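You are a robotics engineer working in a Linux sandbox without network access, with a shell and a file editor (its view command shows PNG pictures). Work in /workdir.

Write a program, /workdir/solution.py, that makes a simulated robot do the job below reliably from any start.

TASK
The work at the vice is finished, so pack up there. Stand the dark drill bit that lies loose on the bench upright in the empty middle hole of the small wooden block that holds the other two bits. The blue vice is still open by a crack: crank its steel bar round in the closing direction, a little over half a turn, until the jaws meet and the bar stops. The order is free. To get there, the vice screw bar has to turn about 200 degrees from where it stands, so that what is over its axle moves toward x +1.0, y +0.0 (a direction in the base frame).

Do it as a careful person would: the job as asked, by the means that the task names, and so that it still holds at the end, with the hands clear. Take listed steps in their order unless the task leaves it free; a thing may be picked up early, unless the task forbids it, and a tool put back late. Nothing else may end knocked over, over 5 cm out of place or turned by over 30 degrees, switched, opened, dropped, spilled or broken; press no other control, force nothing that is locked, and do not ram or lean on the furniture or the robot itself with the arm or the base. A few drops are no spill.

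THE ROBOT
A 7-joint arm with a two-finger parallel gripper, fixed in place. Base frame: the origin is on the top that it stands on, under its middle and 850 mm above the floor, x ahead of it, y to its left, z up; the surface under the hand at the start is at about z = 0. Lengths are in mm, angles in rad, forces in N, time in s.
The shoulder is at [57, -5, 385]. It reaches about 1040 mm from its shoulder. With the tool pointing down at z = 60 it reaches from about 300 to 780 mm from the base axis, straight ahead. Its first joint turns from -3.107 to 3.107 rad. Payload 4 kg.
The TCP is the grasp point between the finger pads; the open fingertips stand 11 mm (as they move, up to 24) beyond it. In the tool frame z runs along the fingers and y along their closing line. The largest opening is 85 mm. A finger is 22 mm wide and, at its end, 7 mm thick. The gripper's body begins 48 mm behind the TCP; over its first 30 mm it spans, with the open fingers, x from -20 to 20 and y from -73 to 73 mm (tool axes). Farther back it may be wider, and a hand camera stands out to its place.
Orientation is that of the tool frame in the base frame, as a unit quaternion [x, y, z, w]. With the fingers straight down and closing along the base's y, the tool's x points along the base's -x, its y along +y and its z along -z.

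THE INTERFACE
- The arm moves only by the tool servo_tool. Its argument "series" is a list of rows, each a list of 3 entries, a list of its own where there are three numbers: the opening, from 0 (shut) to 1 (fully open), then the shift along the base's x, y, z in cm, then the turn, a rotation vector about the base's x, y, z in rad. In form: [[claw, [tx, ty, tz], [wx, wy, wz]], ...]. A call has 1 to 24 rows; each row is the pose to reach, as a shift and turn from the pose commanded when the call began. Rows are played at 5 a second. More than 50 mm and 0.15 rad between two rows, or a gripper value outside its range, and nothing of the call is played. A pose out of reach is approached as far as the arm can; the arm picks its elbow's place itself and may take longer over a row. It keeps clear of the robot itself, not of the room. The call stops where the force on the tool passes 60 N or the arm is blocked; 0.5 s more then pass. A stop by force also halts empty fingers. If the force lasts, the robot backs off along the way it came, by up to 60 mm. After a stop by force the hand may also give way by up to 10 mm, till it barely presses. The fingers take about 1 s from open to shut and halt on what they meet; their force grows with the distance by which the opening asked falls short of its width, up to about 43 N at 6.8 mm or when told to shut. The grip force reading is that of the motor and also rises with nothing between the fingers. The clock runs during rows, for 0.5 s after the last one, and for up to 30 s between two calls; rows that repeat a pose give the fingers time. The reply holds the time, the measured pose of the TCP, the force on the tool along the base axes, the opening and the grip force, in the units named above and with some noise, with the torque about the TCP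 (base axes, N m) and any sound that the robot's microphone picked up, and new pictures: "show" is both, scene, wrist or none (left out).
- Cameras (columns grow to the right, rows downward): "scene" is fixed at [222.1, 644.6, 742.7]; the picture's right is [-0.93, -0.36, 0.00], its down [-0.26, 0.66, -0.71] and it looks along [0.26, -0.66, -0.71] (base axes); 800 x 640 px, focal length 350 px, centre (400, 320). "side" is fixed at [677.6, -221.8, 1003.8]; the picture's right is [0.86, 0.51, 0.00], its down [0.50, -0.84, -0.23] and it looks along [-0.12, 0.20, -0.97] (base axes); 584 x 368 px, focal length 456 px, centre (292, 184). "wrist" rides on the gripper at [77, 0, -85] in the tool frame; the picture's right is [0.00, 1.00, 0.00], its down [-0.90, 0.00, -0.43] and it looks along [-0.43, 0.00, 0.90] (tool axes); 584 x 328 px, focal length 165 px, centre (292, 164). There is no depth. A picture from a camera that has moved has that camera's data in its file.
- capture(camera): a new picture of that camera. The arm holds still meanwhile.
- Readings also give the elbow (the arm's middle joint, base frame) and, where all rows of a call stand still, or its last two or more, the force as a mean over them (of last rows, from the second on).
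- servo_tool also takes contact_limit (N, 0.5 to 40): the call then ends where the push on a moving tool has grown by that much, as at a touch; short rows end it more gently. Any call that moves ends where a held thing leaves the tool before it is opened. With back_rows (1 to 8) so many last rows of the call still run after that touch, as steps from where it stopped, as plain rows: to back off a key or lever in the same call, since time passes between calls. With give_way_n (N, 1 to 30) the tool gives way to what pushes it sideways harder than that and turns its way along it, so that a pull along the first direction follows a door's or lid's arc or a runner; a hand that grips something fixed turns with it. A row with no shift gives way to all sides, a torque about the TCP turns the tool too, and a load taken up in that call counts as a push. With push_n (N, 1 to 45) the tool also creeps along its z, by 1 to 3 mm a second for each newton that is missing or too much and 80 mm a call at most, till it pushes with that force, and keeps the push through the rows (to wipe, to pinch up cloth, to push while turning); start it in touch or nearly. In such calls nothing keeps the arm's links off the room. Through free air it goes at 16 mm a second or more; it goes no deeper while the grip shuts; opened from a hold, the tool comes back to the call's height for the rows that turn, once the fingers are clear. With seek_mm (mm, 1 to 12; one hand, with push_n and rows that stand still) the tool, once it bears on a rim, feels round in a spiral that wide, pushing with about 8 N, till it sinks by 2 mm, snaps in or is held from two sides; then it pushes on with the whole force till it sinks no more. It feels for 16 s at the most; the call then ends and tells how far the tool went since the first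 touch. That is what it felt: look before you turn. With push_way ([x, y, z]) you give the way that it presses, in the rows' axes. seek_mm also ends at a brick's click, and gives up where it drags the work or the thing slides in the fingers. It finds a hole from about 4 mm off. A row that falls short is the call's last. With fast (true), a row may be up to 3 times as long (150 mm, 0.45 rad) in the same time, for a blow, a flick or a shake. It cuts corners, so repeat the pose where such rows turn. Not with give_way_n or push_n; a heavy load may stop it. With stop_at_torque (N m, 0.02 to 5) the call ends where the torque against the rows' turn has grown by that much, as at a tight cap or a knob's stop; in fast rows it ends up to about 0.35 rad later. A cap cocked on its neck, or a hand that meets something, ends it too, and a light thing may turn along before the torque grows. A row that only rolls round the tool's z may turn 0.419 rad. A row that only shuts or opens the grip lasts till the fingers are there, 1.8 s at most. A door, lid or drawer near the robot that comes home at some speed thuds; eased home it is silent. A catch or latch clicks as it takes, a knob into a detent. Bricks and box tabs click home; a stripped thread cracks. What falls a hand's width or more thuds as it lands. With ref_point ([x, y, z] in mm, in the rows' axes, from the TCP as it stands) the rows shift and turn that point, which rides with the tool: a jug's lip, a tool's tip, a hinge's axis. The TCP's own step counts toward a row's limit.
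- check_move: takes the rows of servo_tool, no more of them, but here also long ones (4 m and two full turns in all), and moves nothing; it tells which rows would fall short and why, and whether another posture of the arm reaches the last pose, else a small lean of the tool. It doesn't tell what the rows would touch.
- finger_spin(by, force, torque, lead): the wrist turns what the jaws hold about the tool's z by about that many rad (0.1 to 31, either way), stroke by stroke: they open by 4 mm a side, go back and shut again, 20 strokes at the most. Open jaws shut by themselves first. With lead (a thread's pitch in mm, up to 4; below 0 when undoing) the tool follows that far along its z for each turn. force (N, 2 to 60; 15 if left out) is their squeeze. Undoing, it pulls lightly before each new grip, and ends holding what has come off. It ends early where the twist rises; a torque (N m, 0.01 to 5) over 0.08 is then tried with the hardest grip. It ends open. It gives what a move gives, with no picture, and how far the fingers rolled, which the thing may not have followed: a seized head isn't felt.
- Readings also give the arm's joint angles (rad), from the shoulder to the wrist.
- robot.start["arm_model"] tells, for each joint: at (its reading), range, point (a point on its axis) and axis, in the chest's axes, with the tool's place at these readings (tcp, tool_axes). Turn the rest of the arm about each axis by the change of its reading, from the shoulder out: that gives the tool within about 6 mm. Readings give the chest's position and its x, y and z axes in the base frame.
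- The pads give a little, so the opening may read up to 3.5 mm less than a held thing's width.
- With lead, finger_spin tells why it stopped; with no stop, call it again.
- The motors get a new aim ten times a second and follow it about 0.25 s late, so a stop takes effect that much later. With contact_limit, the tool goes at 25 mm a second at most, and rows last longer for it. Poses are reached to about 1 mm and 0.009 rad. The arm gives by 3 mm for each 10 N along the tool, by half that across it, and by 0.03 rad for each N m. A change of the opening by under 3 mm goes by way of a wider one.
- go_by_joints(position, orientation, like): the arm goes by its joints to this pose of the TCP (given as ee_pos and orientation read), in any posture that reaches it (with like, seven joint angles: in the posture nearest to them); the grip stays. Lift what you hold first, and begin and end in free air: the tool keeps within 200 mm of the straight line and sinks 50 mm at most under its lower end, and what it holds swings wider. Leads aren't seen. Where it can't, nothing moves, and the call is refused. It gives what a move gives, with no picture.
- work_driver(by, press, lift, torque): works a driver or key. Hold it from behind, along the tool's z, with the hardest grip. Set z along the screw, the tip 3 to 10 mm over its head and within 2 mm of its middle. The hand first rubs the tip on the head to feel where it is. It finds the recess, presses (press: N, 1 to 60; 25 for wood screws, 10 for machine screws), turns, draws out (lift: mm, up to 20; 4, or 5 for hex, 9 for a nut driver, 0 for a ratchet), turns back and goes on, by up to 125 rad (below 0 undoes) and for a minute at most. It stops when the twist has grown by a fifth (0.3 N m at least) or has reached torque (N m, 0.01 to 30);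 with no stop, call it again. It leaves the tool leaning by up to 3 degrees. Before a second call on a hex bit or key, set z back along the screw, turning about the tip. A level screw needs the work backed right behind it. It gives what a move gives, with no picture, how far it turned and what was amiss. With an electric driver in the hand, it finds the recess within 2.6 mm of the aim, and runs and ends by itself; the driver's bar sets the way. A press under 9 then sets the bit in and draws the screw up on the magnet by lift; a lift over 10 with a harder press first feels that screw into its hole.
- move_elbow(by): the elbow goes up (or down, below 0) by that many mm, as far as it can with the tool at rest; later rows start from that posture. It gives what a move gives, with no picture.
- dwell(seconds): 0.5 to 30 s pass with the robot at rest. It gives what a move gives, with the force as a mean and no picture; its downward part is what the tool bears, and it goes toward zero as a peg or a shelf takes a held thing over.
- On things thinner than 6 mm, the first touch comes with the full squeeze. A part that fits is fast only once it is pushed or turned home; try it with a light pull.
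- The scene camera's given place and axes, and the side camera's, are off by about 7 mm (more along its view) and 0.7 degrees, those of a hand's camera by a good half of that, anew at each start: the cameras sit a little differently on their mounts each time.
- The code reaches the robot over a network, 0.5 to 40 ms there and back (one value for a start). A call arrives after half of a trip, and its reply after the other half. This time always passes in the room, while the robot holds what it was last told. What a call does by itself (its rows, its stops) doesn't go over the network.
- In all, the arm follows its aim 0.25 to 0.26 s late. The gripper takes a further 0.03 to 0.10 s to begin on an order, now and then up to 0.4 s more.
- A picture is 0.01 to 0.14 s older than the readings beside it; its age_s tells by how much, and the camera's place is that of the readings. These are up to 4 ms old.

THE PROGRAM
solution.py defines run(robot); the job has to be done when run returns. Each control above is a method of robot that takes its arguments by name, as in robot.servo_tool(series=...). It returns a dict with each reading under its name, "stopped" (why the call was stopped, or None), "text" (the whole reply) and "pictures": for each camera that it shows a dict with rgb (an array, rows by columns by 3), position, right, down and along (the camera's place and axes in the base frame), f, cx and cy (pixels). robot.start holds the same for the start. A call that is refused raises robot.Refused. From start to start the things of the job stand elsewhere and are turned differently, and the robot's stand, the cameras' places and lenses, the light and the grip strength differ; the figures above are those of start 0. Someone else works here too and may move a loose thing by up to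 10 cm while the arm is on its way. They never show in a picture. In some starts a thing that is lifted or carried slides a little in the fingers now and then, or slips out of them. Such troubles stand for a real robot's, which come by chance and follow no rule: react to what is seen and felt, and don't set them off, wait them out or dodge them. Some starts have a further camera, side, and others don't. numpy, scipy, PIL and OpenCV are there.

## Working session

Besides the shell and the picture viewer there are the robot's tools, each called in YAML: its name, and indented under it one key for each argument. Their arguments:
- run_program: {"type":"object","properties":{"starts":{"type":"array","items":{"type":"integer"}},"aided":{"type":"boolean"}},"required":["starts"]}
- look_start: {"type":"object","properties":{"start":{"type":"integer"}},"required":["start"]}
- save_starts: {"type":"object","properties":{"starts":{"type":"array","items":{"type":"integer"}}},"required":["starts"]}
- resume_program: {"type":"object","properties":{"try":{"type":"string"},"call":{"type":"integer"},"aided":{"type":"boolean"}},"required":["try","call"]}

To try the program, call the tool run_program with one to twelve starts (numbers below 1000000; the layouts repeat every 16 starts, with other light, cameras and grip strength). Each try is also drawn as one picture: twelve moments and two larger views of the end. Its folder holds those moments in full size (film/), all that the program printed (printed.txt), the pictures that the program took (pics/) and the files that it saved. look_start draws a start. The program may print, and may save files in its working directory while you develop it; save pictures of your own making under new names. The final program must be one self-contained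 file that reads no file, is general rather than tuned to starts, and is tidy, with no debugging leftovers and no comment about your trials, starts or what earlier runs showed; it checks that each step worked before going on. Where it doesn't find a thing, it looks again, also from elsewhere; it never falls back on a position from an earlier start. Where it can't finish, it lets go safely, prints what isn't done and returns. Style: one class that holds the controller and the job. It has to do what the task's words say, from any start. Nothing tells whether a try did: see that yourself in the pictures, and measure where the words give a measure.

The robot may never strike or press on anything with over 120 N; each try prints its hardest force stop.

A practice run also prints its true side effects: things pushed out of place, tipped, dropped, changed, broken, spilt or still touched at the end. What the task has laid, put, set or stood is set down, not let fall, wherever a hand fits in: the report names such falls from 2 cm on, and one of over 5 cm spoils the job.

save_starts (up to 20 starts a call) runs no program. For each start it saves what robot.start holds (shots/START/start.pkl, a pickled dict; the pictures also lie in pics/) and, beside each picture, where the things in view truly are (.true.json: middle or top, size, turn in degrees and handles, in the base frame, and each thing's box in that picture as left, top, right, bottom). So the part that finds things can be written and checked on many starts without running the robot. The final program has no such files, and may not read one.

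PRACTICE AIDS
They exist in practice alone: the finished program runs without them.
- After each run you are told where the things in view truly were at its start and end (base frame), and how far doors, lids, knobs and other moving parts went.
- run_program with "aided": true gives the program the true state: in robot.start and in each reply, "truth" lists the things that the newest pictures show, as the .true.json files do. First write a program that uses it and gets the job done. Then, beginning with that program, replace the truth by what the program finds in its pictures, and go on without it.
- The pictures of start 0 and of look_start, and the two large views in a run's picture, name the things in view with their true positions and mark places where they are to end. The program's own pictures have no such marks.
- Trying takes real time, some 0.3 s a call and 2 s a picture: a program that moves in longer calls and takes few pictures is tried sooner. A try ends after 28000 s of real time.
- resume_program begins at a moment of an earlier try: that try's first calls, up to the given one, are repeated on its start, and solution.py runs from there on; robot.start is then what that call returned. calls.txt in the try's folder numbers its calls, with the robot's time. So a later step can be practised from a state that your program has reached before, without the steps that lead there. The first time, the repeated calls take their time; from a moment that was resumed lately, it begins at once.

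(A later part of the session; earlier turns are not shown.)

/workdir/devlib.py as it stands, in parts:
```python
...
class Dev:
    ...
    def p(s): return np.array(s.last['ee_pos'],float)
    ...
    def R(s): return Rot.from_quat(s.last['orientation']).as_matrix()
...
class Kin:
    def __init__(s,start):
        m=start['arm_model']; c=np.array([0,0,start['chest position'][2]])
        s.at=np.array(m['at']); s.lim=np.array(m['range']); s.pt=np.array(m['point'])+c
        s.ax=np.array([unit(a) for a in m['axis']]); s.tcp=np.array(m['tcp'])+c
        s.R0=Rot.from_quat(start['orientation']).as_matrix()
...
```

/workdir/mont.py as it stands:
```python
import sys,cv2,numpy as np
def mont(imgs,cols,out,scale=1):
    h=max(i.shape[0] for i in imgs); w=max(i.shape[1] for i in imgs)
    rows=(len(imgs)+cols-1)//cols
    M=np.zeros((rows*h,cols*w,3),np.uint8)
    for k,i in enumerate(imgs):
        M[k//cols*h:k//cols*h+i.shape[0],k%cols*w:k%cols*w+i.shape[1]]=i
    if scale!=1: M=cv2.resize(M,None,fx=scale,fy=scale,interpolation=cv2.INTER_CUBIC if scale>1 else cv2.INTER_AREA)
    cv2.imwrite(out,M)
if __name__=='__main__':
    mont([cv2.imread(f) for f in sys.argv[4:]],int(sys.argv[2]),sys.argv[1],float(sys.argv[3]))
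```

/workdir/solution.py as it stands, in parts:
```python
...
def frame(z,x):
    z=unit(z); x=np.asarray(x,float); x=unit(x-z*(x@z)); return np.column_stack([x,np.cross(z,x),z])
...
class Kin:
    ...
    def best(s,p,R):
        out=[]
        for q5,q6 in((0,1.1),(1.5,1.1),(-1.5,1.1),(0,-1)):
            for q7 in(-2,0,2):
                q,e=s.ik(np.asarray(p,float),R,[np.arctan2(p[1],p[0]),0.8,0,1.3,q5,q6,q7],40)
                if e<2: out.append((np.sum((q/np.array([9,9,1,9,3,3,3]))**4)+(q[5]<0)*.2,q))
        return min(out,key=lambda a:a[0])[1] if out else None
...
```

View /workdir/v/a.png

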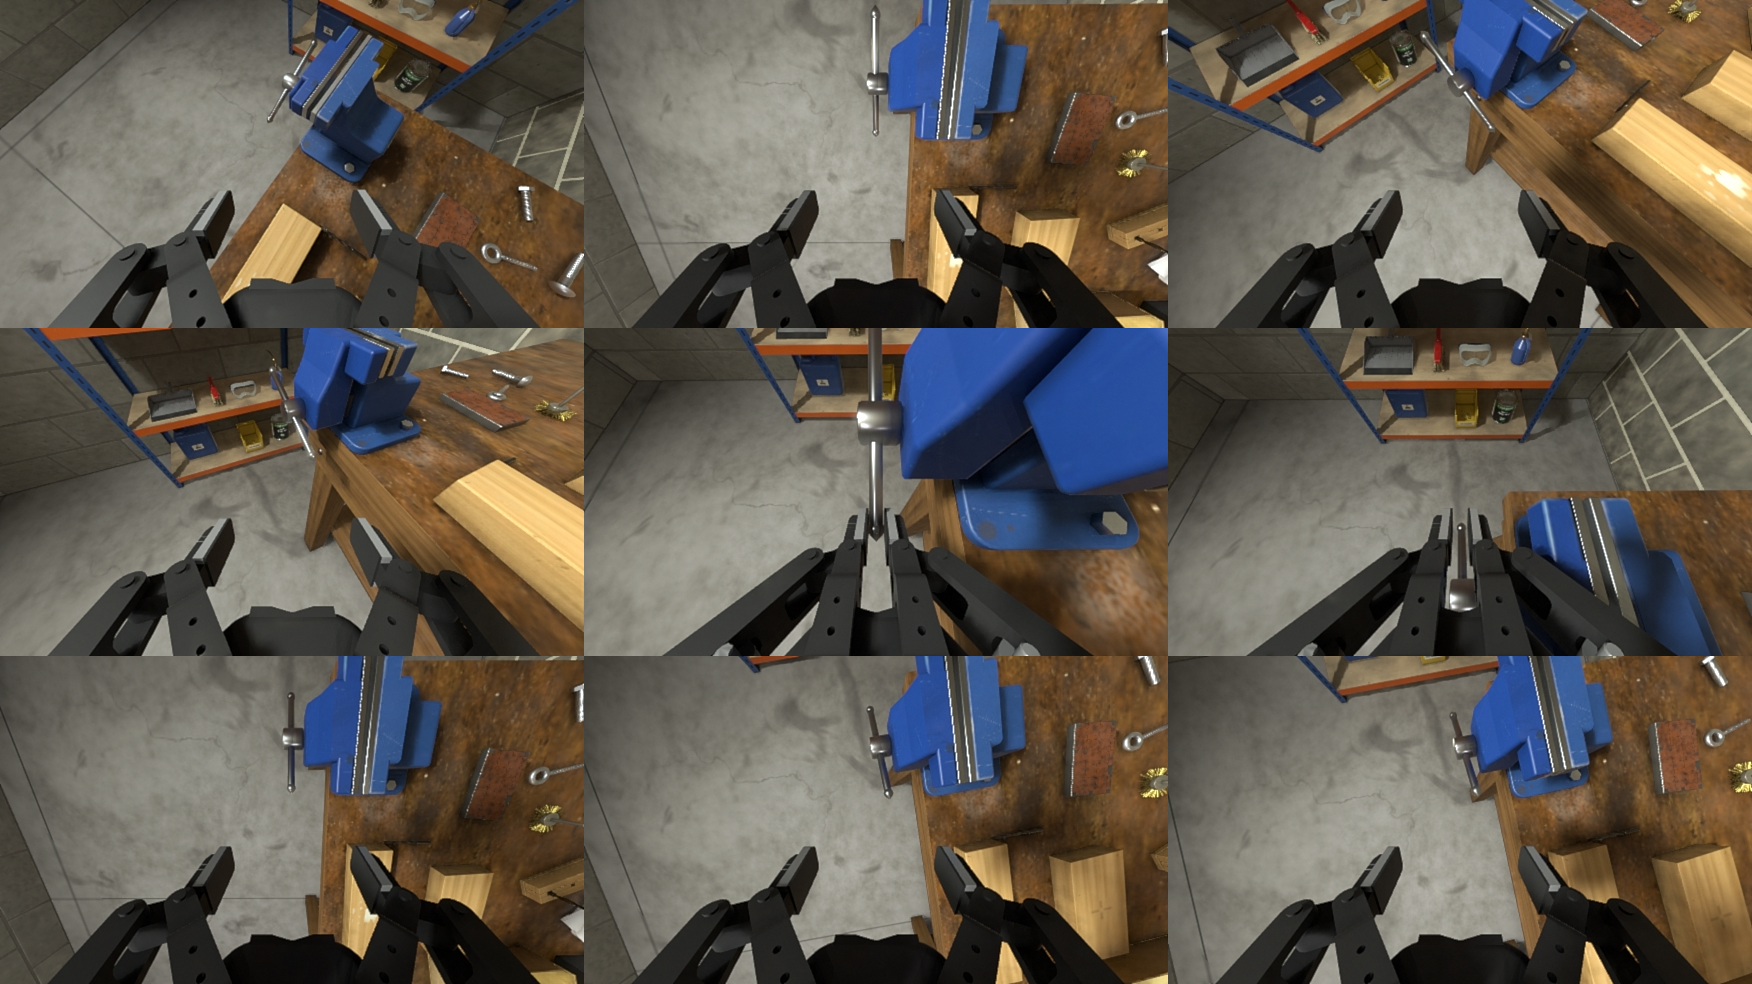

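```bash
cd /workdir; cat > vis1.py <<'E'
import math
import cv2
import numpy as np
from scipy import ndimage, optimize
from scipy.spatial.transform import Rotation as Rot
UP=np.array([0,0,1.])
class View:
    def __init__(s,pic,fix=np.zeros(6)):
        s.rgb=pic['rgb']; s.f=pic['f']; s.c=np.array([pic['cx'],pic['cy']])-0.5
        s.R0=Rot.from_matrix(np.column_stack([pic['right'],pic['down'],pic['along']])).as_matrix(); s.p0=np.array(pic['position'],float)
        s.correct(fix)
    def correct(s,fix):
        s.p=s.p0+s.R0@fix[:3]; s.R=s.R0@Rot.from_rotvec(fix[3:]).as_matrix()
    def project(s,P):
        c=(np.asarray(P)-s.p)@s.R; return c[...,:2]/np.maximum(c[...,2:],1)*s.f+s.c
    def ray(s,uv):
        d=(np.asarray(uv,float)-s.c)/s.f; return np.concatenate([d,np.ones(d.shape[:-1]+(1,))],-1)@s.R.T
    def on_level(s,uv,z):
        d=s.ray(uv); return s.p+d*((z-s.p[2])/d[...,2:])
    def sample(s,img,P):
        uv=s.project(P).astype(np.float32); return cv2.remap(img,uv[...,0],uv[...,1],cv2.INTER_LINEAR)
def grid(x0,x1,y0,y1,z,step):
    X,Y=np.meshgrid(np.arange(x0,x1,step),np.arange(y0,y1,step)); return np.dstack([X,Y,np.full(X.shape,float(z))])
def finger_mask():
    m=np.ones((328,584),np.uint8)
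    P=np.array([[30,328],[120,236],[185,228],[212,184],[242,184],[242,222],[225,262],[250,272],[292,272]]); P=np.vstack([P,(P*[-1,1]+[584,0])[::-1]])
    cv2.fillPoly(m,[P],0); return m
def calibrate(views):
    G=grid(250,1000,-700,120,0,2.); fm=finger_mask(); O=[]
    for v in views:
        g=v.sample(cv2.cvtColor(v.rgb,cv2.COLOR_RGB2GRAY).astype(np.float32),G); g=np.log(g+10)
        ok=(v.sample(fm,G)>0)&(np.linalg.norm(G-v.p,axis=2)<1.6*v.p[2])
        O.append((cv2.GaussianBlur(g,(0,0),1.0)-cv2.GaussianBlur(g,(0,0),4),cv2.erode(ok.astype(np.uint8),np.ones((49,49)))))
    M=[]
    for i in range(len(views)):
        for j in range(i):
            both=(O[i][1]&O[j][1])[24:-24:14,24:-24:14]; A=[];B=[]
            for r,c in np.argwhere(both)*14+24:
                m=cv2.matchTemplate(O[j][0][r-20:r+21,c-20:c+21],O[i][0][r-11:r+12,c-11:c+12],cv2.TM_CCOEFF_NORMED)
                _,top,_,(x,y)=cv2.minMaxLoc(m)
                if top>0.75 and 0<x<18 and 0<y<18:
                    sub=lambda a,b,c:0.5*(a-c)/(a-2*b+c-1e-9)
                    A.append(G[r,c]); B.append(G[r,c]+[2*(x-9+sub(*m[y,x-1:x+2])),2*(y-9+sub(*m[y-1:y+2,x])),0])
            if A: M.append((views[i],views[j],views[i].project(np.array(A)),views[j].project(np.array(B))))
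    def res(x):
        for v in views: v.correct(x[:6]*[1,1,1,.01,.01,.01])
        return np.concatenate([(a.on_level(u,x[6])-b.on_level(w,x[6]))[:,:2].ravel() for a,b,u,w in M]+[x/[8,8,8,1.5,1.5,1.5,PZ]])
    x=np.zeros(7)
    for sc in(2,0.5): x=optimize.least_squares(res,x,loss='cauchy',f_scale=sc).x
    r=res(x); print('n',len(r)//2,'med',np.median(abs(r)).round(2),x.round(2))
    return x[:6]*[1,1,1,.01,.01,.01]
PZ=3
E
cat > t1.py <<'E'
from vis1 import *
import pickle,time
for run in('009_start1','009_start3'):
    L=pickle.load(open(f'runs/{run}/log.pkl','rb')); V=[View(r['pictures']['wrist']) for t,r in L]
    t=time.time(); calibrate(V[:11]); print(time.time()-t); calibrate(V[0:11:2]); calibrate(V[1:11:2]); calibrate(V[:5])
L=pickle.load(open(f'runs/010_start0/log.pkl','rb')); V=[View(r['pictures']['wrist']) for t,r in L]
fix=calibrate(V+[View(r['pictures']['wrist']) for t,r in pickle.load(open('runs/002_start0/log.pkl','rb'))[:3]])
# blue hull
from mont import mont
ims=[]
for z in(10,40,70,90,100,110,120):
    G=grid(730,930,-20,240,z,1.); a=[v.sample(v.rgb,G).astype(float) for v in (V[0],V[1],V[2],V[4])]
    im=np.mean(a,0).astype('uint8')[...,::-1].copy()
    for x in range(750,930,50): cv2.line(im,(x-730,0),(x-730,8),(0,255,0))
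    for y in range(0,240,50): cv2.line(im,(0,y+20),(8,y+20),(0,255,0))
    ims.append(im)
mont(ims,7,'v/a.png',1.3)
E
python3 t1.py
```

```text
n 2388 med 0.51 [-0.95 -1.93 -7.66 -0.27  0.57  0.56  3.  ]
1.8530299663543701
n 609 med 0.5 [-0.77 -2.47 -7.73 -0.44  0.57  0.53  3.33]
n 327 med 0.2 [-0.9  -1.89 -6.96 -0.19  0.53  0.62  2.  ]
n 281 med 0.52 [  1.09 -67.48 -25.33  -0.08   0.56   0.41   0.17]
n 2432 med 0.49 [-1.98  0.4  -6.92 -0.12  0.32  0.81  1.1 ]
1.633974552154541
n 650 med 0.33 [-2.    0.53 -6.5  -0.11  0.34  0.82  0.68]
n 352 med 0.39 [-1.92  0.73 -6.82  0.02  0.3   0.8   0.99]
n 292 med 0.74 [40.82 -0.65 -4.98 -0.21  0.25  0.83  0.56]
n 294 med 0.29 [ 0.1   1.31  0.26 -0.14 -0.16  0.8   0.28]
```

View /workdir/v/a.png

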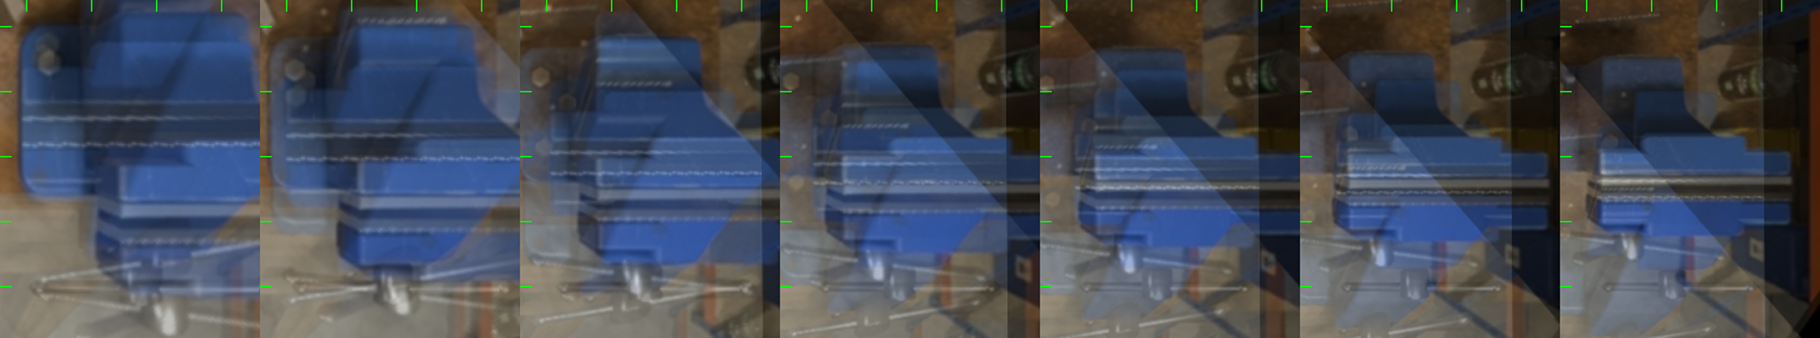

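```bash
cd /workdir
cat > t2.py <<'E'
from vis1 import *
import pickle,time
def match(views):
    st=1.5;G=grid(250,1000,-700,120,0,st); fm=finger_mask(); O=[]
    for v in views:
        c=v.sample(v.rgb.astype(np.float32),G); g=np.log(c.mean(2)+10)
        ok=(v.sample(fm,G)>0)&(np.linalg.norm(G-v.p,axis=2)<1.5*v.p[2])
        O.append((cv2.GaussianBlur(g,(0,0),1.0)-cv2.GaussianBlur(g,(0,0),4),cv2.erode(ok.astype(np.uint8),np.ones((41,41))),g))
    M=[]
    for i in range(len(views)):
        calm=ndimage.maximum_filter(abs(O[i][0]),31)<0.3
        for j in range(i):
            both=(O[i][1]&O[j][1]&calm)[24:-24:16,24:-24:16]; A=[];B=[]
            for r,c in np.argwhere(both)*16+24:
                m=cv2.matchTemplate(O[j][0][r-16:r+17,c-16:c+17],O[i][0][r-13:r+14,c-13:c+14],cv2.TM_CCOEFF_NORMED)
                _,top,_,(x,y)=cv2.minMaxLoc(m)
                if top>0.7 and 0<x<6 and 0<y<6:
                    sub=lambda a,b,c:0.5*(a-c)/(a-2*b+c-1e-9)
                    A.append(G[r,c]); B.append(G[r,c]+[st*(x-3+sub(*m[y,x-1:x+2])),st*(y-3+sub(*m[y-1:y+2,x])),0])
            if A: M.append((views[i],views[j],views[i].project(np.array(A)),views[j].project(np.array(B))))
    return M
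for run in('009_start1','009_start3'):
    L=pickle.load(open(f'runs/{run}/log.pkl','rb')); V=[View(r['pictures']['wrist']) for t,r in L]
    fix=calibrate(V[:11]); M=match(V[:11])
    for free in([0,0,0],[1,0,0],[1,1,0],[1,1,1],[0,1,1]):
        def res(x):
            for v in V: v.correct(x[:6]*[1,1,1,.01,.01,.01])
            z,f,k=x[6:]*free
            def und(v,u):
                d=(u-v.c)/v.f; return v.c+d*v.f*(1+f*.01+k*.01*(d*d).sum(1,keepdims=True))
            return np.concatenate([(a.on_level(und(a,u),z)-b.on_level(und(b,w),z))[:,:2].ravel() for a,b,u,w in M]+[x*1e-3])
        x=optimize.least_squares(res,np.r_[fix*[1,1,1,100,100,100],0,0,0],loss='cauchy',f_scale=.3).x; r=res(x)
        print(free,len(r)//2,np.median(abs(r)).round(3),x.round(2))
    print([ (V.index(a),V.index(b),len(u),np.median(a.on_level(u,0)-b.on_level(w,0),0)[:2].round(1).tolist()) for a,b,u,w in M if len(u)>90])
E
python3 t2.py
```

```text
n 2388 med 0.51 [-0.95 -1.93 -7.66 -0.27  0.57  0.56  3.  ]
[0, 0, 0] 2166 0.234 [-0.58 -2.67 -5.09 -0.22  0.51  0.52  0.    0.    0.  ]
[1, 0, 0] 2166 0.217 [-0.67 -1.77 -7.83 -0.24  0.51  0.55  2.86  0.    0.  ]
[1, 1, 0] 2166 0.218 [ -0.84  -2.67 -10.65  -0.46   0.55   0.55   2.51  -0.95   0.  ]
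[1, 1, 1] 2166 0.218 [-8.400e-01 -2.640e+00 -1.066e+01 -4.600e-01  5.500e-01  5.500e-01
  2.510e+00 -9.500e-01 -1.000e-02]
[0, 1, 1] 2166 0.238 [-0.78 -3.89 -9.79 -0.58  0.54  0.53  0.   -1.39 -0.02]
[(9, 0, 120, [-1.2, 1.0]), (9, 1, 111, [-0.8, 2.9]), (9, 8, 125, [0.4, 1.1]), (10, 1, 96, [0.6, -0.1]), (10, 8, 100, [1.8, -1.9]), (10, 9, 112, [1.2, -2.9])]
n 2432 med 0.49 [-1.98  0.4  -6.92 -0.12  0.32  0.81  1.1 ]
[0, 0, 0] 2726 0.26 [-1.81  0.07 -6.17 -0.14  0.28  0.78  0.    0.    0.  ]
[1, 0, 0] 2726 0.245 [-1.85  0.39 -6.9  -0.12  0.29  0.8   0.81  0.    0.  ]
[1, 1, 0] 2726 0.242 [-1.83  0.75 -5.49 -0.03  0.29  0.8   0.96  0.47  0.  ]
[1, 1, 1] 2726 0.232 [-1.88  0.54 -4.96 -0.09  0.3   0.81  0.97  0.57  0.14]
[0, 1, 1] 2726 0.256 [-1.86 -0.1  -5.2  -0.19  0.3   0.79  0.    0.23  0.15]
[(1, 0, 93, [-0.1, 0.6]), (2, 1, 93, [0.1, 0.1]), (7, 1, 93, [0.3, -0.3]), (8, 0, 95, [0.3, 0.2]), (8, 1, 123, [0.4, -0.4]), (8, 7, 95, [0.2, -0.1]), (9, 0, 140, [0.3, -0.5]), (9, 1, 116, [0.2, -1.1]), (9, 8, 136, [-0.1, -0.6]), (10, 0, 101, [0.4, 0.6]), (10, 1, 122, [0.3, -0.2]), (10, 2, 116, [0.1, -0.2]), (10, 7, 111, [0.0, 0.1]), (10, 8, 124, [-0.1, 0.3]), (10, 9, 126, [0.1, 0.9])]
```

```bash
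cd /workdir
cat > p1_head.py <<'E'
"""Pack up at the vice: stand the loose drill bit in its block and crank the vice shut.

Lengths are in mm and angles in degrees. The hand's closing line is always level, so its
attitude is a heading (the way its camera faces) and a tilt (of the fingers toward the heading).
"""
from types import SimpleNamespace

import cv2
import numpy as np
from scipy import ndimage, optimize
from scipy.spatial.transform import Rotation

UP = np.array([0.0, 0.0, 1.0])

# The hand, in the tool frame.
CAMERA = np.array([77.0, 0.0, -85.0])
FINGERTIP = 24.0
FULL_GAP = 85.0

# The things of the job.
BIT_LENGTH, BIT_RADIUS = 94.0, 3.0
BLOCK = (120.0, 40.0, 30.0)
HOLE_WIDTH, HOLE_DEPTH, HOLE_PITCH = 7.0, 22.0, 42.0
OFFCUT = (200.0, 90.0, 35.0)
BAR_ARM, BAR_RADIUS = 76.0, 4.0
CLOSING_WAY = np.array([1.0, 0.0, 0.0])
CLOSING_TURN = 200.0


# ---------------------------------------------------------------- geometry

def unit(v):
    return v / np.maximum(np.linalg.norm(v, axis=-1, keepdims=True), 1e-9)


def wrap(angle):
    return (angle + 180.0) % 360.0 - 180.0


def direction(bearing, pitch=0.0):
    b, p = np.radians(np.broadcast_arrays(bearing, pitch))
    return np.stack([np.cos(b) * np.cos(p), np.sin(b) * np.cos(p), np.sin(p)], -1)


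def bearing_of(v):
    return float(np.degrees(np.arctan2(v[1], v[0])))


def pitch_of(v):
    return float(np.degrees(np.arctan2(v[2], np.hypot(v[0], v[1]))))


def at_height(point, z):
    return np.array([point[0], point[1], z], float)


def attitude(heading, tilt):
    """The tool's axes, as columns, for a heading and a tilt."""
    y, z = direction(heading + 90.0), direction(heading, tilt - 90.0)
    return np.column_stack([np.cross(y, z), y, z])


def level_grid(centre, half_x, half_y, step, bearing=0.0):
    """Points of a level rectangle, as rows along its own y and columns along its own x."""
    xs, ys = (np.arange(-round(h / step), round(h / step) + 1) * step for h in (half_x, half_y))
    return centre + xs[None, :, None] * direction(bearing) + ys[:, None, None] * direction(bearing + 90.0)


E
cat > p2a.py <<'E'
# ---------------------------------------------------------------- pictures

def make_view(picture, gap, mount):
    """A wrist picture with a fourth channel that is 1 where the fingers don't hide the room."""
    rgb = picture["rgb"].astype(np.float32)
    shut = np.array([(0, 174), (16, 174), (24, 212), (66, 218), (250, 328)])
    wide = np.array([(0, 268), (46, 268), (52, 184), (82, 184), (112, 222), (175, 228), (268, 328)])
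    if gap > 0.8 * FULL_GAP:
        half = wide
    else:
        half = shut + np.array([0, 0.8, 0.9, 1.2, 0.4])[:, None] * [gap, 0]
    outline = np.vstack([half, half[::-1] * [-1, 1]]) + [picture["cx"], 0]
    clear = np.ones(rgb.shape[:2], np.float32)
    cv2.fillPoly(clear, [outline.astype(np.int32)], 0)
    axes = np.column_stack([picture[k] for k in ("right", "down", "along")])
    view = SimpleNamespace(
        image=np.dstack([rgb, clear]), f=picture["f"], centre=np.array([picture["cx"], picture["cy"]]) - 0.5,
        given_pos=np.array(picture["position"], float), given_axes=Rotation.from_matrix(axes).as_matrix())
    remount(view, mount)
    return view


def remount(view, mount):
    """Apply the camera's offset on its mount: a shift, and a turn in hundredths of a radian."""
    view.pos = view.given_pos + view.given_axes @ mount[:3]
    view.axes = view.given_axes @ Rotation.from_rotvec(mount[3:] / 100.0).as_matrix()


def project(view, points):
    c = (points - view.pos) @ view.axes
    return c[..., :2] / np.maximum(c[..., 2:], 1e-3) * view.f + view.centre


def on_level(view, pixels, z):
    d = (pixels - view.centre) / view.f
    d = np.concatenate([d, np.ones_like(d[..., :1])], -1) @ view.axes.T
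    return view.pos + d * (z - view.pos[2]) / d[..., 2:]


def sample(view, points, image=None):
    """The picture's values at points of the room; zero outside the picture."""
    uv = np.clip(project(view, points), -9, 9999).astype(np.float32).reshape(len(points), -1, 2)
    values = cv2.remap(view.image if image is None else image, uv, None, cv2.INTER_LINEAR)
    return values.reshape(points.shape[:-1] + values.shape[2:])


def seen(values):
    return values[..., 3] > 0.99


def grey(values):
    return (values[..., 0] + values[..., 1] + values[..., 2]) / 3.0


def yellowness(values):
    return np.maximum(values[..., 1] - 0.7 * values[..., 2], 0.0)


def warmth(values):
    return np.maximum(values[..., 0] - values[..., 2], 0.0)


def blur(image, sigma):
    return cv2.GaussianBlur(image, (0, 0), sigma)


def peak_offset(before, top, after):
    return 0.5 * (before - after) / min(before - 2.0 * top + after, -1e-9)


def calibrate(views, bench):
    """The camera's offset on its mount, from the grain of the bench as the views share it."""
    def matches(step, reach, half=12):
        grid = level_grid(*bench, step)
        grains, usable, pairs = [], [], []
        edge = half + reach
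        for view in views:
            values = sample(view, grid)
            light = np.log(grey(values) + 10.0)
            grains.append(blur(light, 1.0) - blur(light, 4.0))
            near = seen(values) & (np.linalg.norm(grid - view.pos, axis=2) < 1.5 * view.pos[2])
            usable.append(ndimage.minimum_filter(near, 2 * edge + 5, mode="constant"))
        for i, first in enumerate(views):
            plain = ndimage.maximum_filter(np.abs(grains[i]), 2 * half + 5) < 0.35
            for j, second in enumerate(views[:i]):
                found = []
                for r, c in np.argwhere((usable[i] & usable[j] & plain)[::14, ::14]) * 14:
                    fit = cv2.matchTemplate(grains[j][r - edge:r + edge + 1, c - edge:c + edge + 1],
                                            grains[i][r - half:r + half + 1, c - half:c + half + 1],
                                            cv2.TM_CCOEFF_NORMED)
                    _, top, _, (x, y) = cv2.minMaxLoc(fit)
                    if top > 0.7 and 0 < min(x, y) and max(x, y) < 2 * reach:
                        shift = [x - reach + peak_offset(*fit[y, x - 1:x + 2]),
                                 y - reach + peak_offset(*fit[y - 1:y + 2, x]), 0.0]
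                        found.append((grid[r, c], grid[r, c] + step * np.array(shift)))
                if found:
                    found = np.array(found)
                    pairs.append((first, project(first, found[:, 0]), second, project(second, found[:, 1])))
        return pairs

    def misfit(mount, pairs, scale):
        for view in views:
            remount(view, mount)
        gaps = [(on_level(a, u, 0.0) - on_level(b, w, 0.0))[:, :2].ravel() / scale for a, u, b, w in pairs]
        return np.concatenate([np.sign(g) * np.sqrt(np.log1p(g * g)) for g in gaps] + [mount / [4, 4, 6, 1, 1, 1]])

    mount = np.zeros(6)
    for step, reach, scale in ((2.0, 9, 2.0), (1.5, 3, 0.4)):
        mount = optimize.least_squares(misfit, mount, args=(matches(step, reach), scale)).x
        misfit(mount, [], scale)
    return mount


def height_map(views, bench, step=4.0):
    """For each cell of the bench, the height at which the views agree best."""
    grid = level_grid(*bench, step)
    levels = np.arange(0.0, 170.0, 6.0)
    images = []
    for view in views:
        light = np.log(blur(view.image, 0.8)[..., :3] + 15.0)
        detail = light[..., 1] - blur(light[..., 1], 4.0)
        images.append(np.dstack([2.0 * detail, 0.5 * light[..., 1], light[..., 0] - light[..., 2], view.image[..., 3]]))
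    costs = []
    for z in levels:
        values = np.array([sample(view, grid + z * UP, image) for view, image in zip(views, images)])
        steep = np.array([unit(view.pos - grid - z * UP)[..., 2] for view in views])
        weight = seen(values) * steep ** 4 + 1e-6
        total, cost = np.full(grid.shape[:2], 0.02), np.full(grid.shape[:2], 0.02 * 0.25)
        for i in range(len(views)):
            for j in range(i):
                both = weight[i] * weight[j]
                total += both
                cost += both * np.minimum(np.abs(values[i, ..., :3] - values[j, ..., :3]).sum(-1), 0.4)
        costs.append(blur(cost / total, 1.3) + 1e-4 * z)
    heights = ndimage.median_filter(levels[np.argmin(costs, 0)], 3)
    return SimpleNamespace(origin=grid[0, 0, :2], step=step, heights=heights)


def height_under(terrain, points):
    cells = (points[..., :2] - terrain.origin) / terrain.step
    return ndimage.map_coordinates(terrain.heights, [cells[..., 1], cells[..., 0]], order=0)


E
cat > t3.py <<'E'
exec(open('p1_head.py').read()+open('p2a.py').read())
import pickle,time
from mont import mont
BENCH=(np.array([620.,-220,0]),380,460)
ims=[]
for run in('009_start1','009_start3'):
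    L=pickle.load(open(f'runs/{run}/log.pkl','rb')); V=[make_view(r['pictures']['wrist'],85,np.zeros(6)) for t,r in L[:9]+L[10:11]]
    t=time.time(); m=calibrate(V,BENCH); print(m.round(2),time.time()-t)
    T=height_map(V,BENCH); print(time.time()-t)
    ims.append(cv2.applyColorMap((T.heights*1.5).astype('uint8'),cv2.COLORMAP_TURBO))
    G=level_grid(*BENCH,4.); S=np.array([sample(v,G) for v in V]); W=np.array([unit(v.pos-G)[...,2]**30 for v in V])*seen(S)+1e-20
    ims.append(((S[...,:3]*W[...,None]).sum(0)/W.sum(0)[...,None])[...,::-1].astype('uint8'))
mont(ims,4,'v/a.png',2)
E
python3 t3.py
```

```text
[-0.54 -2.63 -5.14 -0.21  0.5   0.52] 1.875509262084961
4.8530871868133545
[-1.72  0.21 -5.99 -0.11  0.27  0.76] 1.864884376525879
4.847488641738892
```

View /workdir/v/a.png

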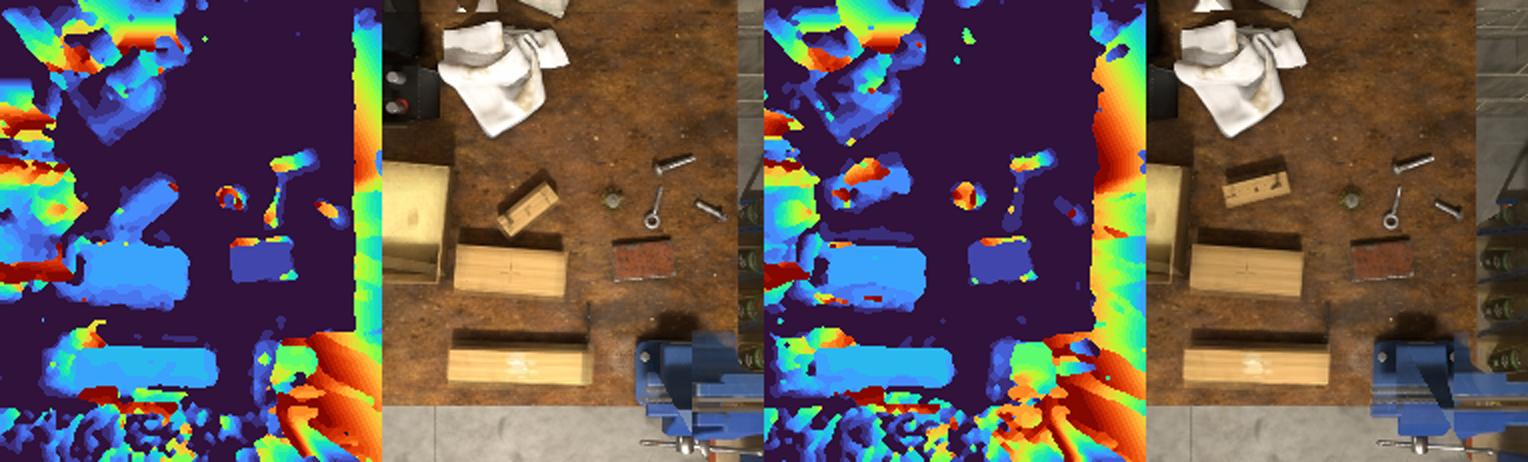

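```bash
cd /workdir && ls && cat p1_head.py && cat p2a.py
```

```text
crop.py
devlib.py
e1.py
e2.py
e3.py
e4.py
e5.py
e6.py
e7.py
e8.py
mont.py
p1_head.py
p2a.py
pics
runs
shots
solution.py
start0
summ.py
t1.py
t2.py
t3.py
v
vis1.py
"""Pack up at the vice: stand the loose drill bit in its block and crank the vice shut.

Lengths are in mm and angles in degrees. The hand's closing line is always level, so its
attitude is a heading (the way its camera faces) and a tilt (of the fingers toward the heading).
"""
from types import SimpleNamespace

import cv2
import numpy as np
from scipy import ndimage, optimize
from scipy.spatial.transform import Rotation

UP = np.array([0.0, 0.0, 1.0])

# The hand, in the tool frame.
CAMERA = np.array([77.0, 0.0, -85.0])
FINGERTIP = 24.0
FULL_GAP = 85.0

# The things of the job.
BIT_LENGTH, BIT_RADIUS = 94.0, 3.0
BLOCK = (120.0, 40.0, 30.0)
HOLE_WIDTH, HOLE_DEPTH, HOLE_PITCH = 7.0, 22.0, 42.0
OFFCUT = (200.0, 90.0, 35.0)
BAR_ARM, BAR_RADIUS = 76.0, 4.0
CLOSING_WAY = np.array([1.0, 0.0, 0.0])
CLOSING_TURN = 200.0


# ---------------------------------------------------------------- geometry

def unit(v):
    return v / np.maximum(np.linalg.norm(v, axis=-1, keepdims=True), 1e-9)


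def wrap(angle):
    return (angle + 180.0) % 360.0 - 180.0


def direction(bearing, pitch=0.0):
    b, p = np.radians(np.broadcast_arrays(bearing, pitch))
    return np.stack([np.cos(b) * np.cos(p), np.sin(b) * np.cos(p), np.sin(p)], -1)


def bearing_of(v):
    return float(np.degrees(np.arctan2(v[1], v[0])))


def pitch_of(v):
    return float(np.degrees(np.arctan2(v[2], np.hypot(v[0], v[1]))))


def at_height(point, z):
    return np.array([point[0], point[1], z], float)


def attitude(heading, tilt):
    """The tool's axes, as columns, for a heading and a tilt."""
    y, z = direction(heading + 90.0), direction(heading, tilt - 90.0)
    return np.column_stack([np.cross(y, z), y, z])


def level_grid(centre, half_x, half_y, step, bearing=0.0):
    """Points of a level rectangle, as rows along its own y and columns along its own x."""
    xs, ys = (np.arange(-round(h / step), round(h / step) + 1) * step for h in (half_x, half_y))
    return centre + xs[None, :, None] * direction(bearing) + ys[:, None, None] * direction(bearing + 90.0)


# ---------------------------------------------------------------- pictures

def make_view(picture, gap, mount):
    """A wrist picture with a fourth channel that is 1 where the fingers don't hide the room."""
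    rgb = picture["rgb"].astype(np.float32)
    shut = np.array([(0, 174), (16, 174), (24, 212), (66, 218), (250, 328)])
    wide = np.array([(0, 268), (46, 268), (52, 184), (82, 184), (112, 222), (175, 228), (268, 328)])
    if gap > 0.8 * FULL_GAP:
        half = wide
    else:
        half = shut + np.array([0, 0.8, 0.9, 1.2, 0.4])[:, None] * [gap, 0]
    outline = np.vstack([half, half[::-1] * [-1, 1]]) + [picture["cx"], 0]
    clear = np.ones(rgb.shape[:2], np.float32)
    cv2.fillPoly(clear, [outline.astype(np.int32)], 0)
    axes = np.column_stack([picture[k] for k in ("right", "down", "along")])
    view = SimpleNamespace(
        image=np.dstack([rgb, clear]), f=picture["f"], centre=np.array([picture["cx"], picture["cy"]]) - 0.5,
        given_pos=np.array(picture["position"], float), given_axes=Rotation.from_matrix(axes).as_matrix())
    remount(view, mount)
    return view


def remount(view, mount):
    """Apply the camera's offset on its mount: a shift, and a turn in hundredths of a radian."""
    view.pos = view.given_pos + view.given_axes @ mount[:3]
    view.axes = view.given_axes @ Rotation.from_rotvec(mount[3:] / 100.0).as_matrix()


def project(view, points):
    c = (points - view.pos) @ view.axes
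    return c[..., :2] / np.maximum(c[..., 2:], 1e-3) * view.f + view.centre


def on_level(view, pixels, z):
    d = (pixels - view.centre) / view.f
    d = np.concatenate([d, np.ones_like(d[..., :1])], -1) @ view.axes.T
    return view.pos + d * (z - view.pos[2]) / d[..., 2:]


def sample(view, points, image=None):
    """The picture's values at points of the room; zero outside the picture."""
    uv = np.clip(project(view, points), -9, 9999).astype(np.float32).reshape(len(points), -1, 2)
    values = cv2.remap(view.image if image is None else image, uv, None, cv2.INTER_LINEAR)
    return values.reshape(points.shape[:-1] + values.shape[2:])


def seen(values):
    return values[..., 3] > 0.99


def grey(values):
    return (values[..., 0] + values[..., 1] + values[..., 2]) / 3.0


def yellowness(values):
    return np.maximum(values[..., 1] - 0.7 * values[..., 2], 0.0)


def warmth(values):
    return np.maximum(values[..., 0] - values[..., 2], 0.0)


def blur(image, sigma):
    return cv2.GaussianBlur(image, (0, 0), sigma)


def peak_offset(before, top, after):
    return 0.5 * (before - after) / min(before - 2.0 * top + after, -1e-9)


def calibrate(views, bench):
    """The camera's offset on its mount, from the grain of the bench as the views share it."""
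    def matches(step, reach, half=12):
        grid = level_grid(*bench, step)
        grains, usable, pairs = [], [], []
        edge = half + reach
        for view in views:
            values = sample(view, grid)
            light = np.log(grey(values) + 10.0)
            grains.append(blur(light, 1.0) - blur(light, 4.0))
            near = seen(values) & (np.linalg.norm(grid - view.pos, axis=2) < 1.5 * view.pos[2])
            usable.append(ndimage.minimum_filter(near, 2 * edge + 5, mode="constant"))
        for i, first in enumerate(views):
            plain = ndimage.maximum_filter(np.abs(grains[i]), 2 * half + 5) < 0.35
            for j, second in enumerate(views[:i]):
                found = []
                for r, c in np.argwhere((usable[i] & usable[j] & plain)[::14, ::14]) * 14:
                    fit = cv2.matchTemplate(grains[j][r - edge:r + edge + 1, c - edge:c + edge + 1],
                                            grains[i][r - half:r + half + 1, c - half:c + half + 1],
                                            cv2.TM_CCOEFF_NORMED)
                    _, top, _, (x, y) = cv2.minMaxLoc(fit)
                    if top > 0.7 and 0 < min(x, y) and max(x, y) < 2 * reach:
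                        shift = [x - reach + peak_offset(*fit[y, x - 1:x + 2]),
                                 y - reach + peak_offset(*fit[y - 1:y + 2, x]), 0.0]
                        found.append((grid[r, c], grid[r, c] + step * np.array(shift)))
                if found:
                    found = np.array(found)
                    pairs.append((first, project(first, found[:, 0]), second, project(second, found[:, 1])))
        return pairs

    def misfit(mount, pairs, scale):
        for view in views:
            remount(view, mount)
        gaps = [(on_level(a, u, 0.0) - on_level(b, w, 0.0))[:, :2].ravel() / scale for a, u, b, w in pairs]
        return np.concatenate([np.sign(g) * np.sqrt(np.log1p(g * g)) for g in gaps] + [mount / [4, 4, 6, 1, 1, 1]])

    mount = np.zeros(6)
    for step, reach, scale in ((2.0, 9, 2.0), (1.5, 3, 0.4)):
        mount = optimize.least_squares(misfit, mount, args=(matches(step, reach), scale)).x
        misfit(mount, [], scale)
    return mount


def height_map(views, bench, step=4.0):
    """For each cell of the bench, the height at which the views agree best."""
    grid = level_grid(*bench, step)
    levels = np.arange(0.0, 170.0, 6.0)
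    images = []
    for view in views:
        light = np.log(blur(view.image, 0.8)[..., :3] + 15.0)
        detail = light[..., 1] - blur(light[..., 1], 4.0)
        images.append(np.dstack([2.0 * detail, 0.5 * light[..., 1], light[..., 0] - light[..., 2], view.image[..., 3]]))
    costs = []
    for z in levels:
        values = np.array([sample(view, grid + z * UP, image) for view, image in zip(views, images)])
        steep = np.array([unit(view.pos - grid - z * UP)[..., 2] for view in views])
        weight = seen(values) * steep ** 4 + 1e-6
        total, cost = np.full(grid.shape[:2], 0.02), np.full(grid.shape[:2], 0.02 * 0.25)
        for i in range(len(views)):
            for j in range(i):
                both = weight[i] * weight[j]
                total += both
                cost += both * np.minimum(np.abs(values[i, ..., :3] - values[j, ..., :3]).sum(-1), 0.4)
        costs.append(blur(cost / total, 1.3) + 1e-4 * z)
    heights = ndimage.median_filter(levels[np.argmin(costs, 0)], 3)
    return SimpleNamespace(origin=grid[0, 0, :2], step=step, heights=heights)


def height_under(terrain, points):
    cells = (points[..., :2] - terrain.origin) / terrain.step
    return ndimage.map_coordinates(terrain.heights, [cells[..., 1], cells[..., 0]], order=0)
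```

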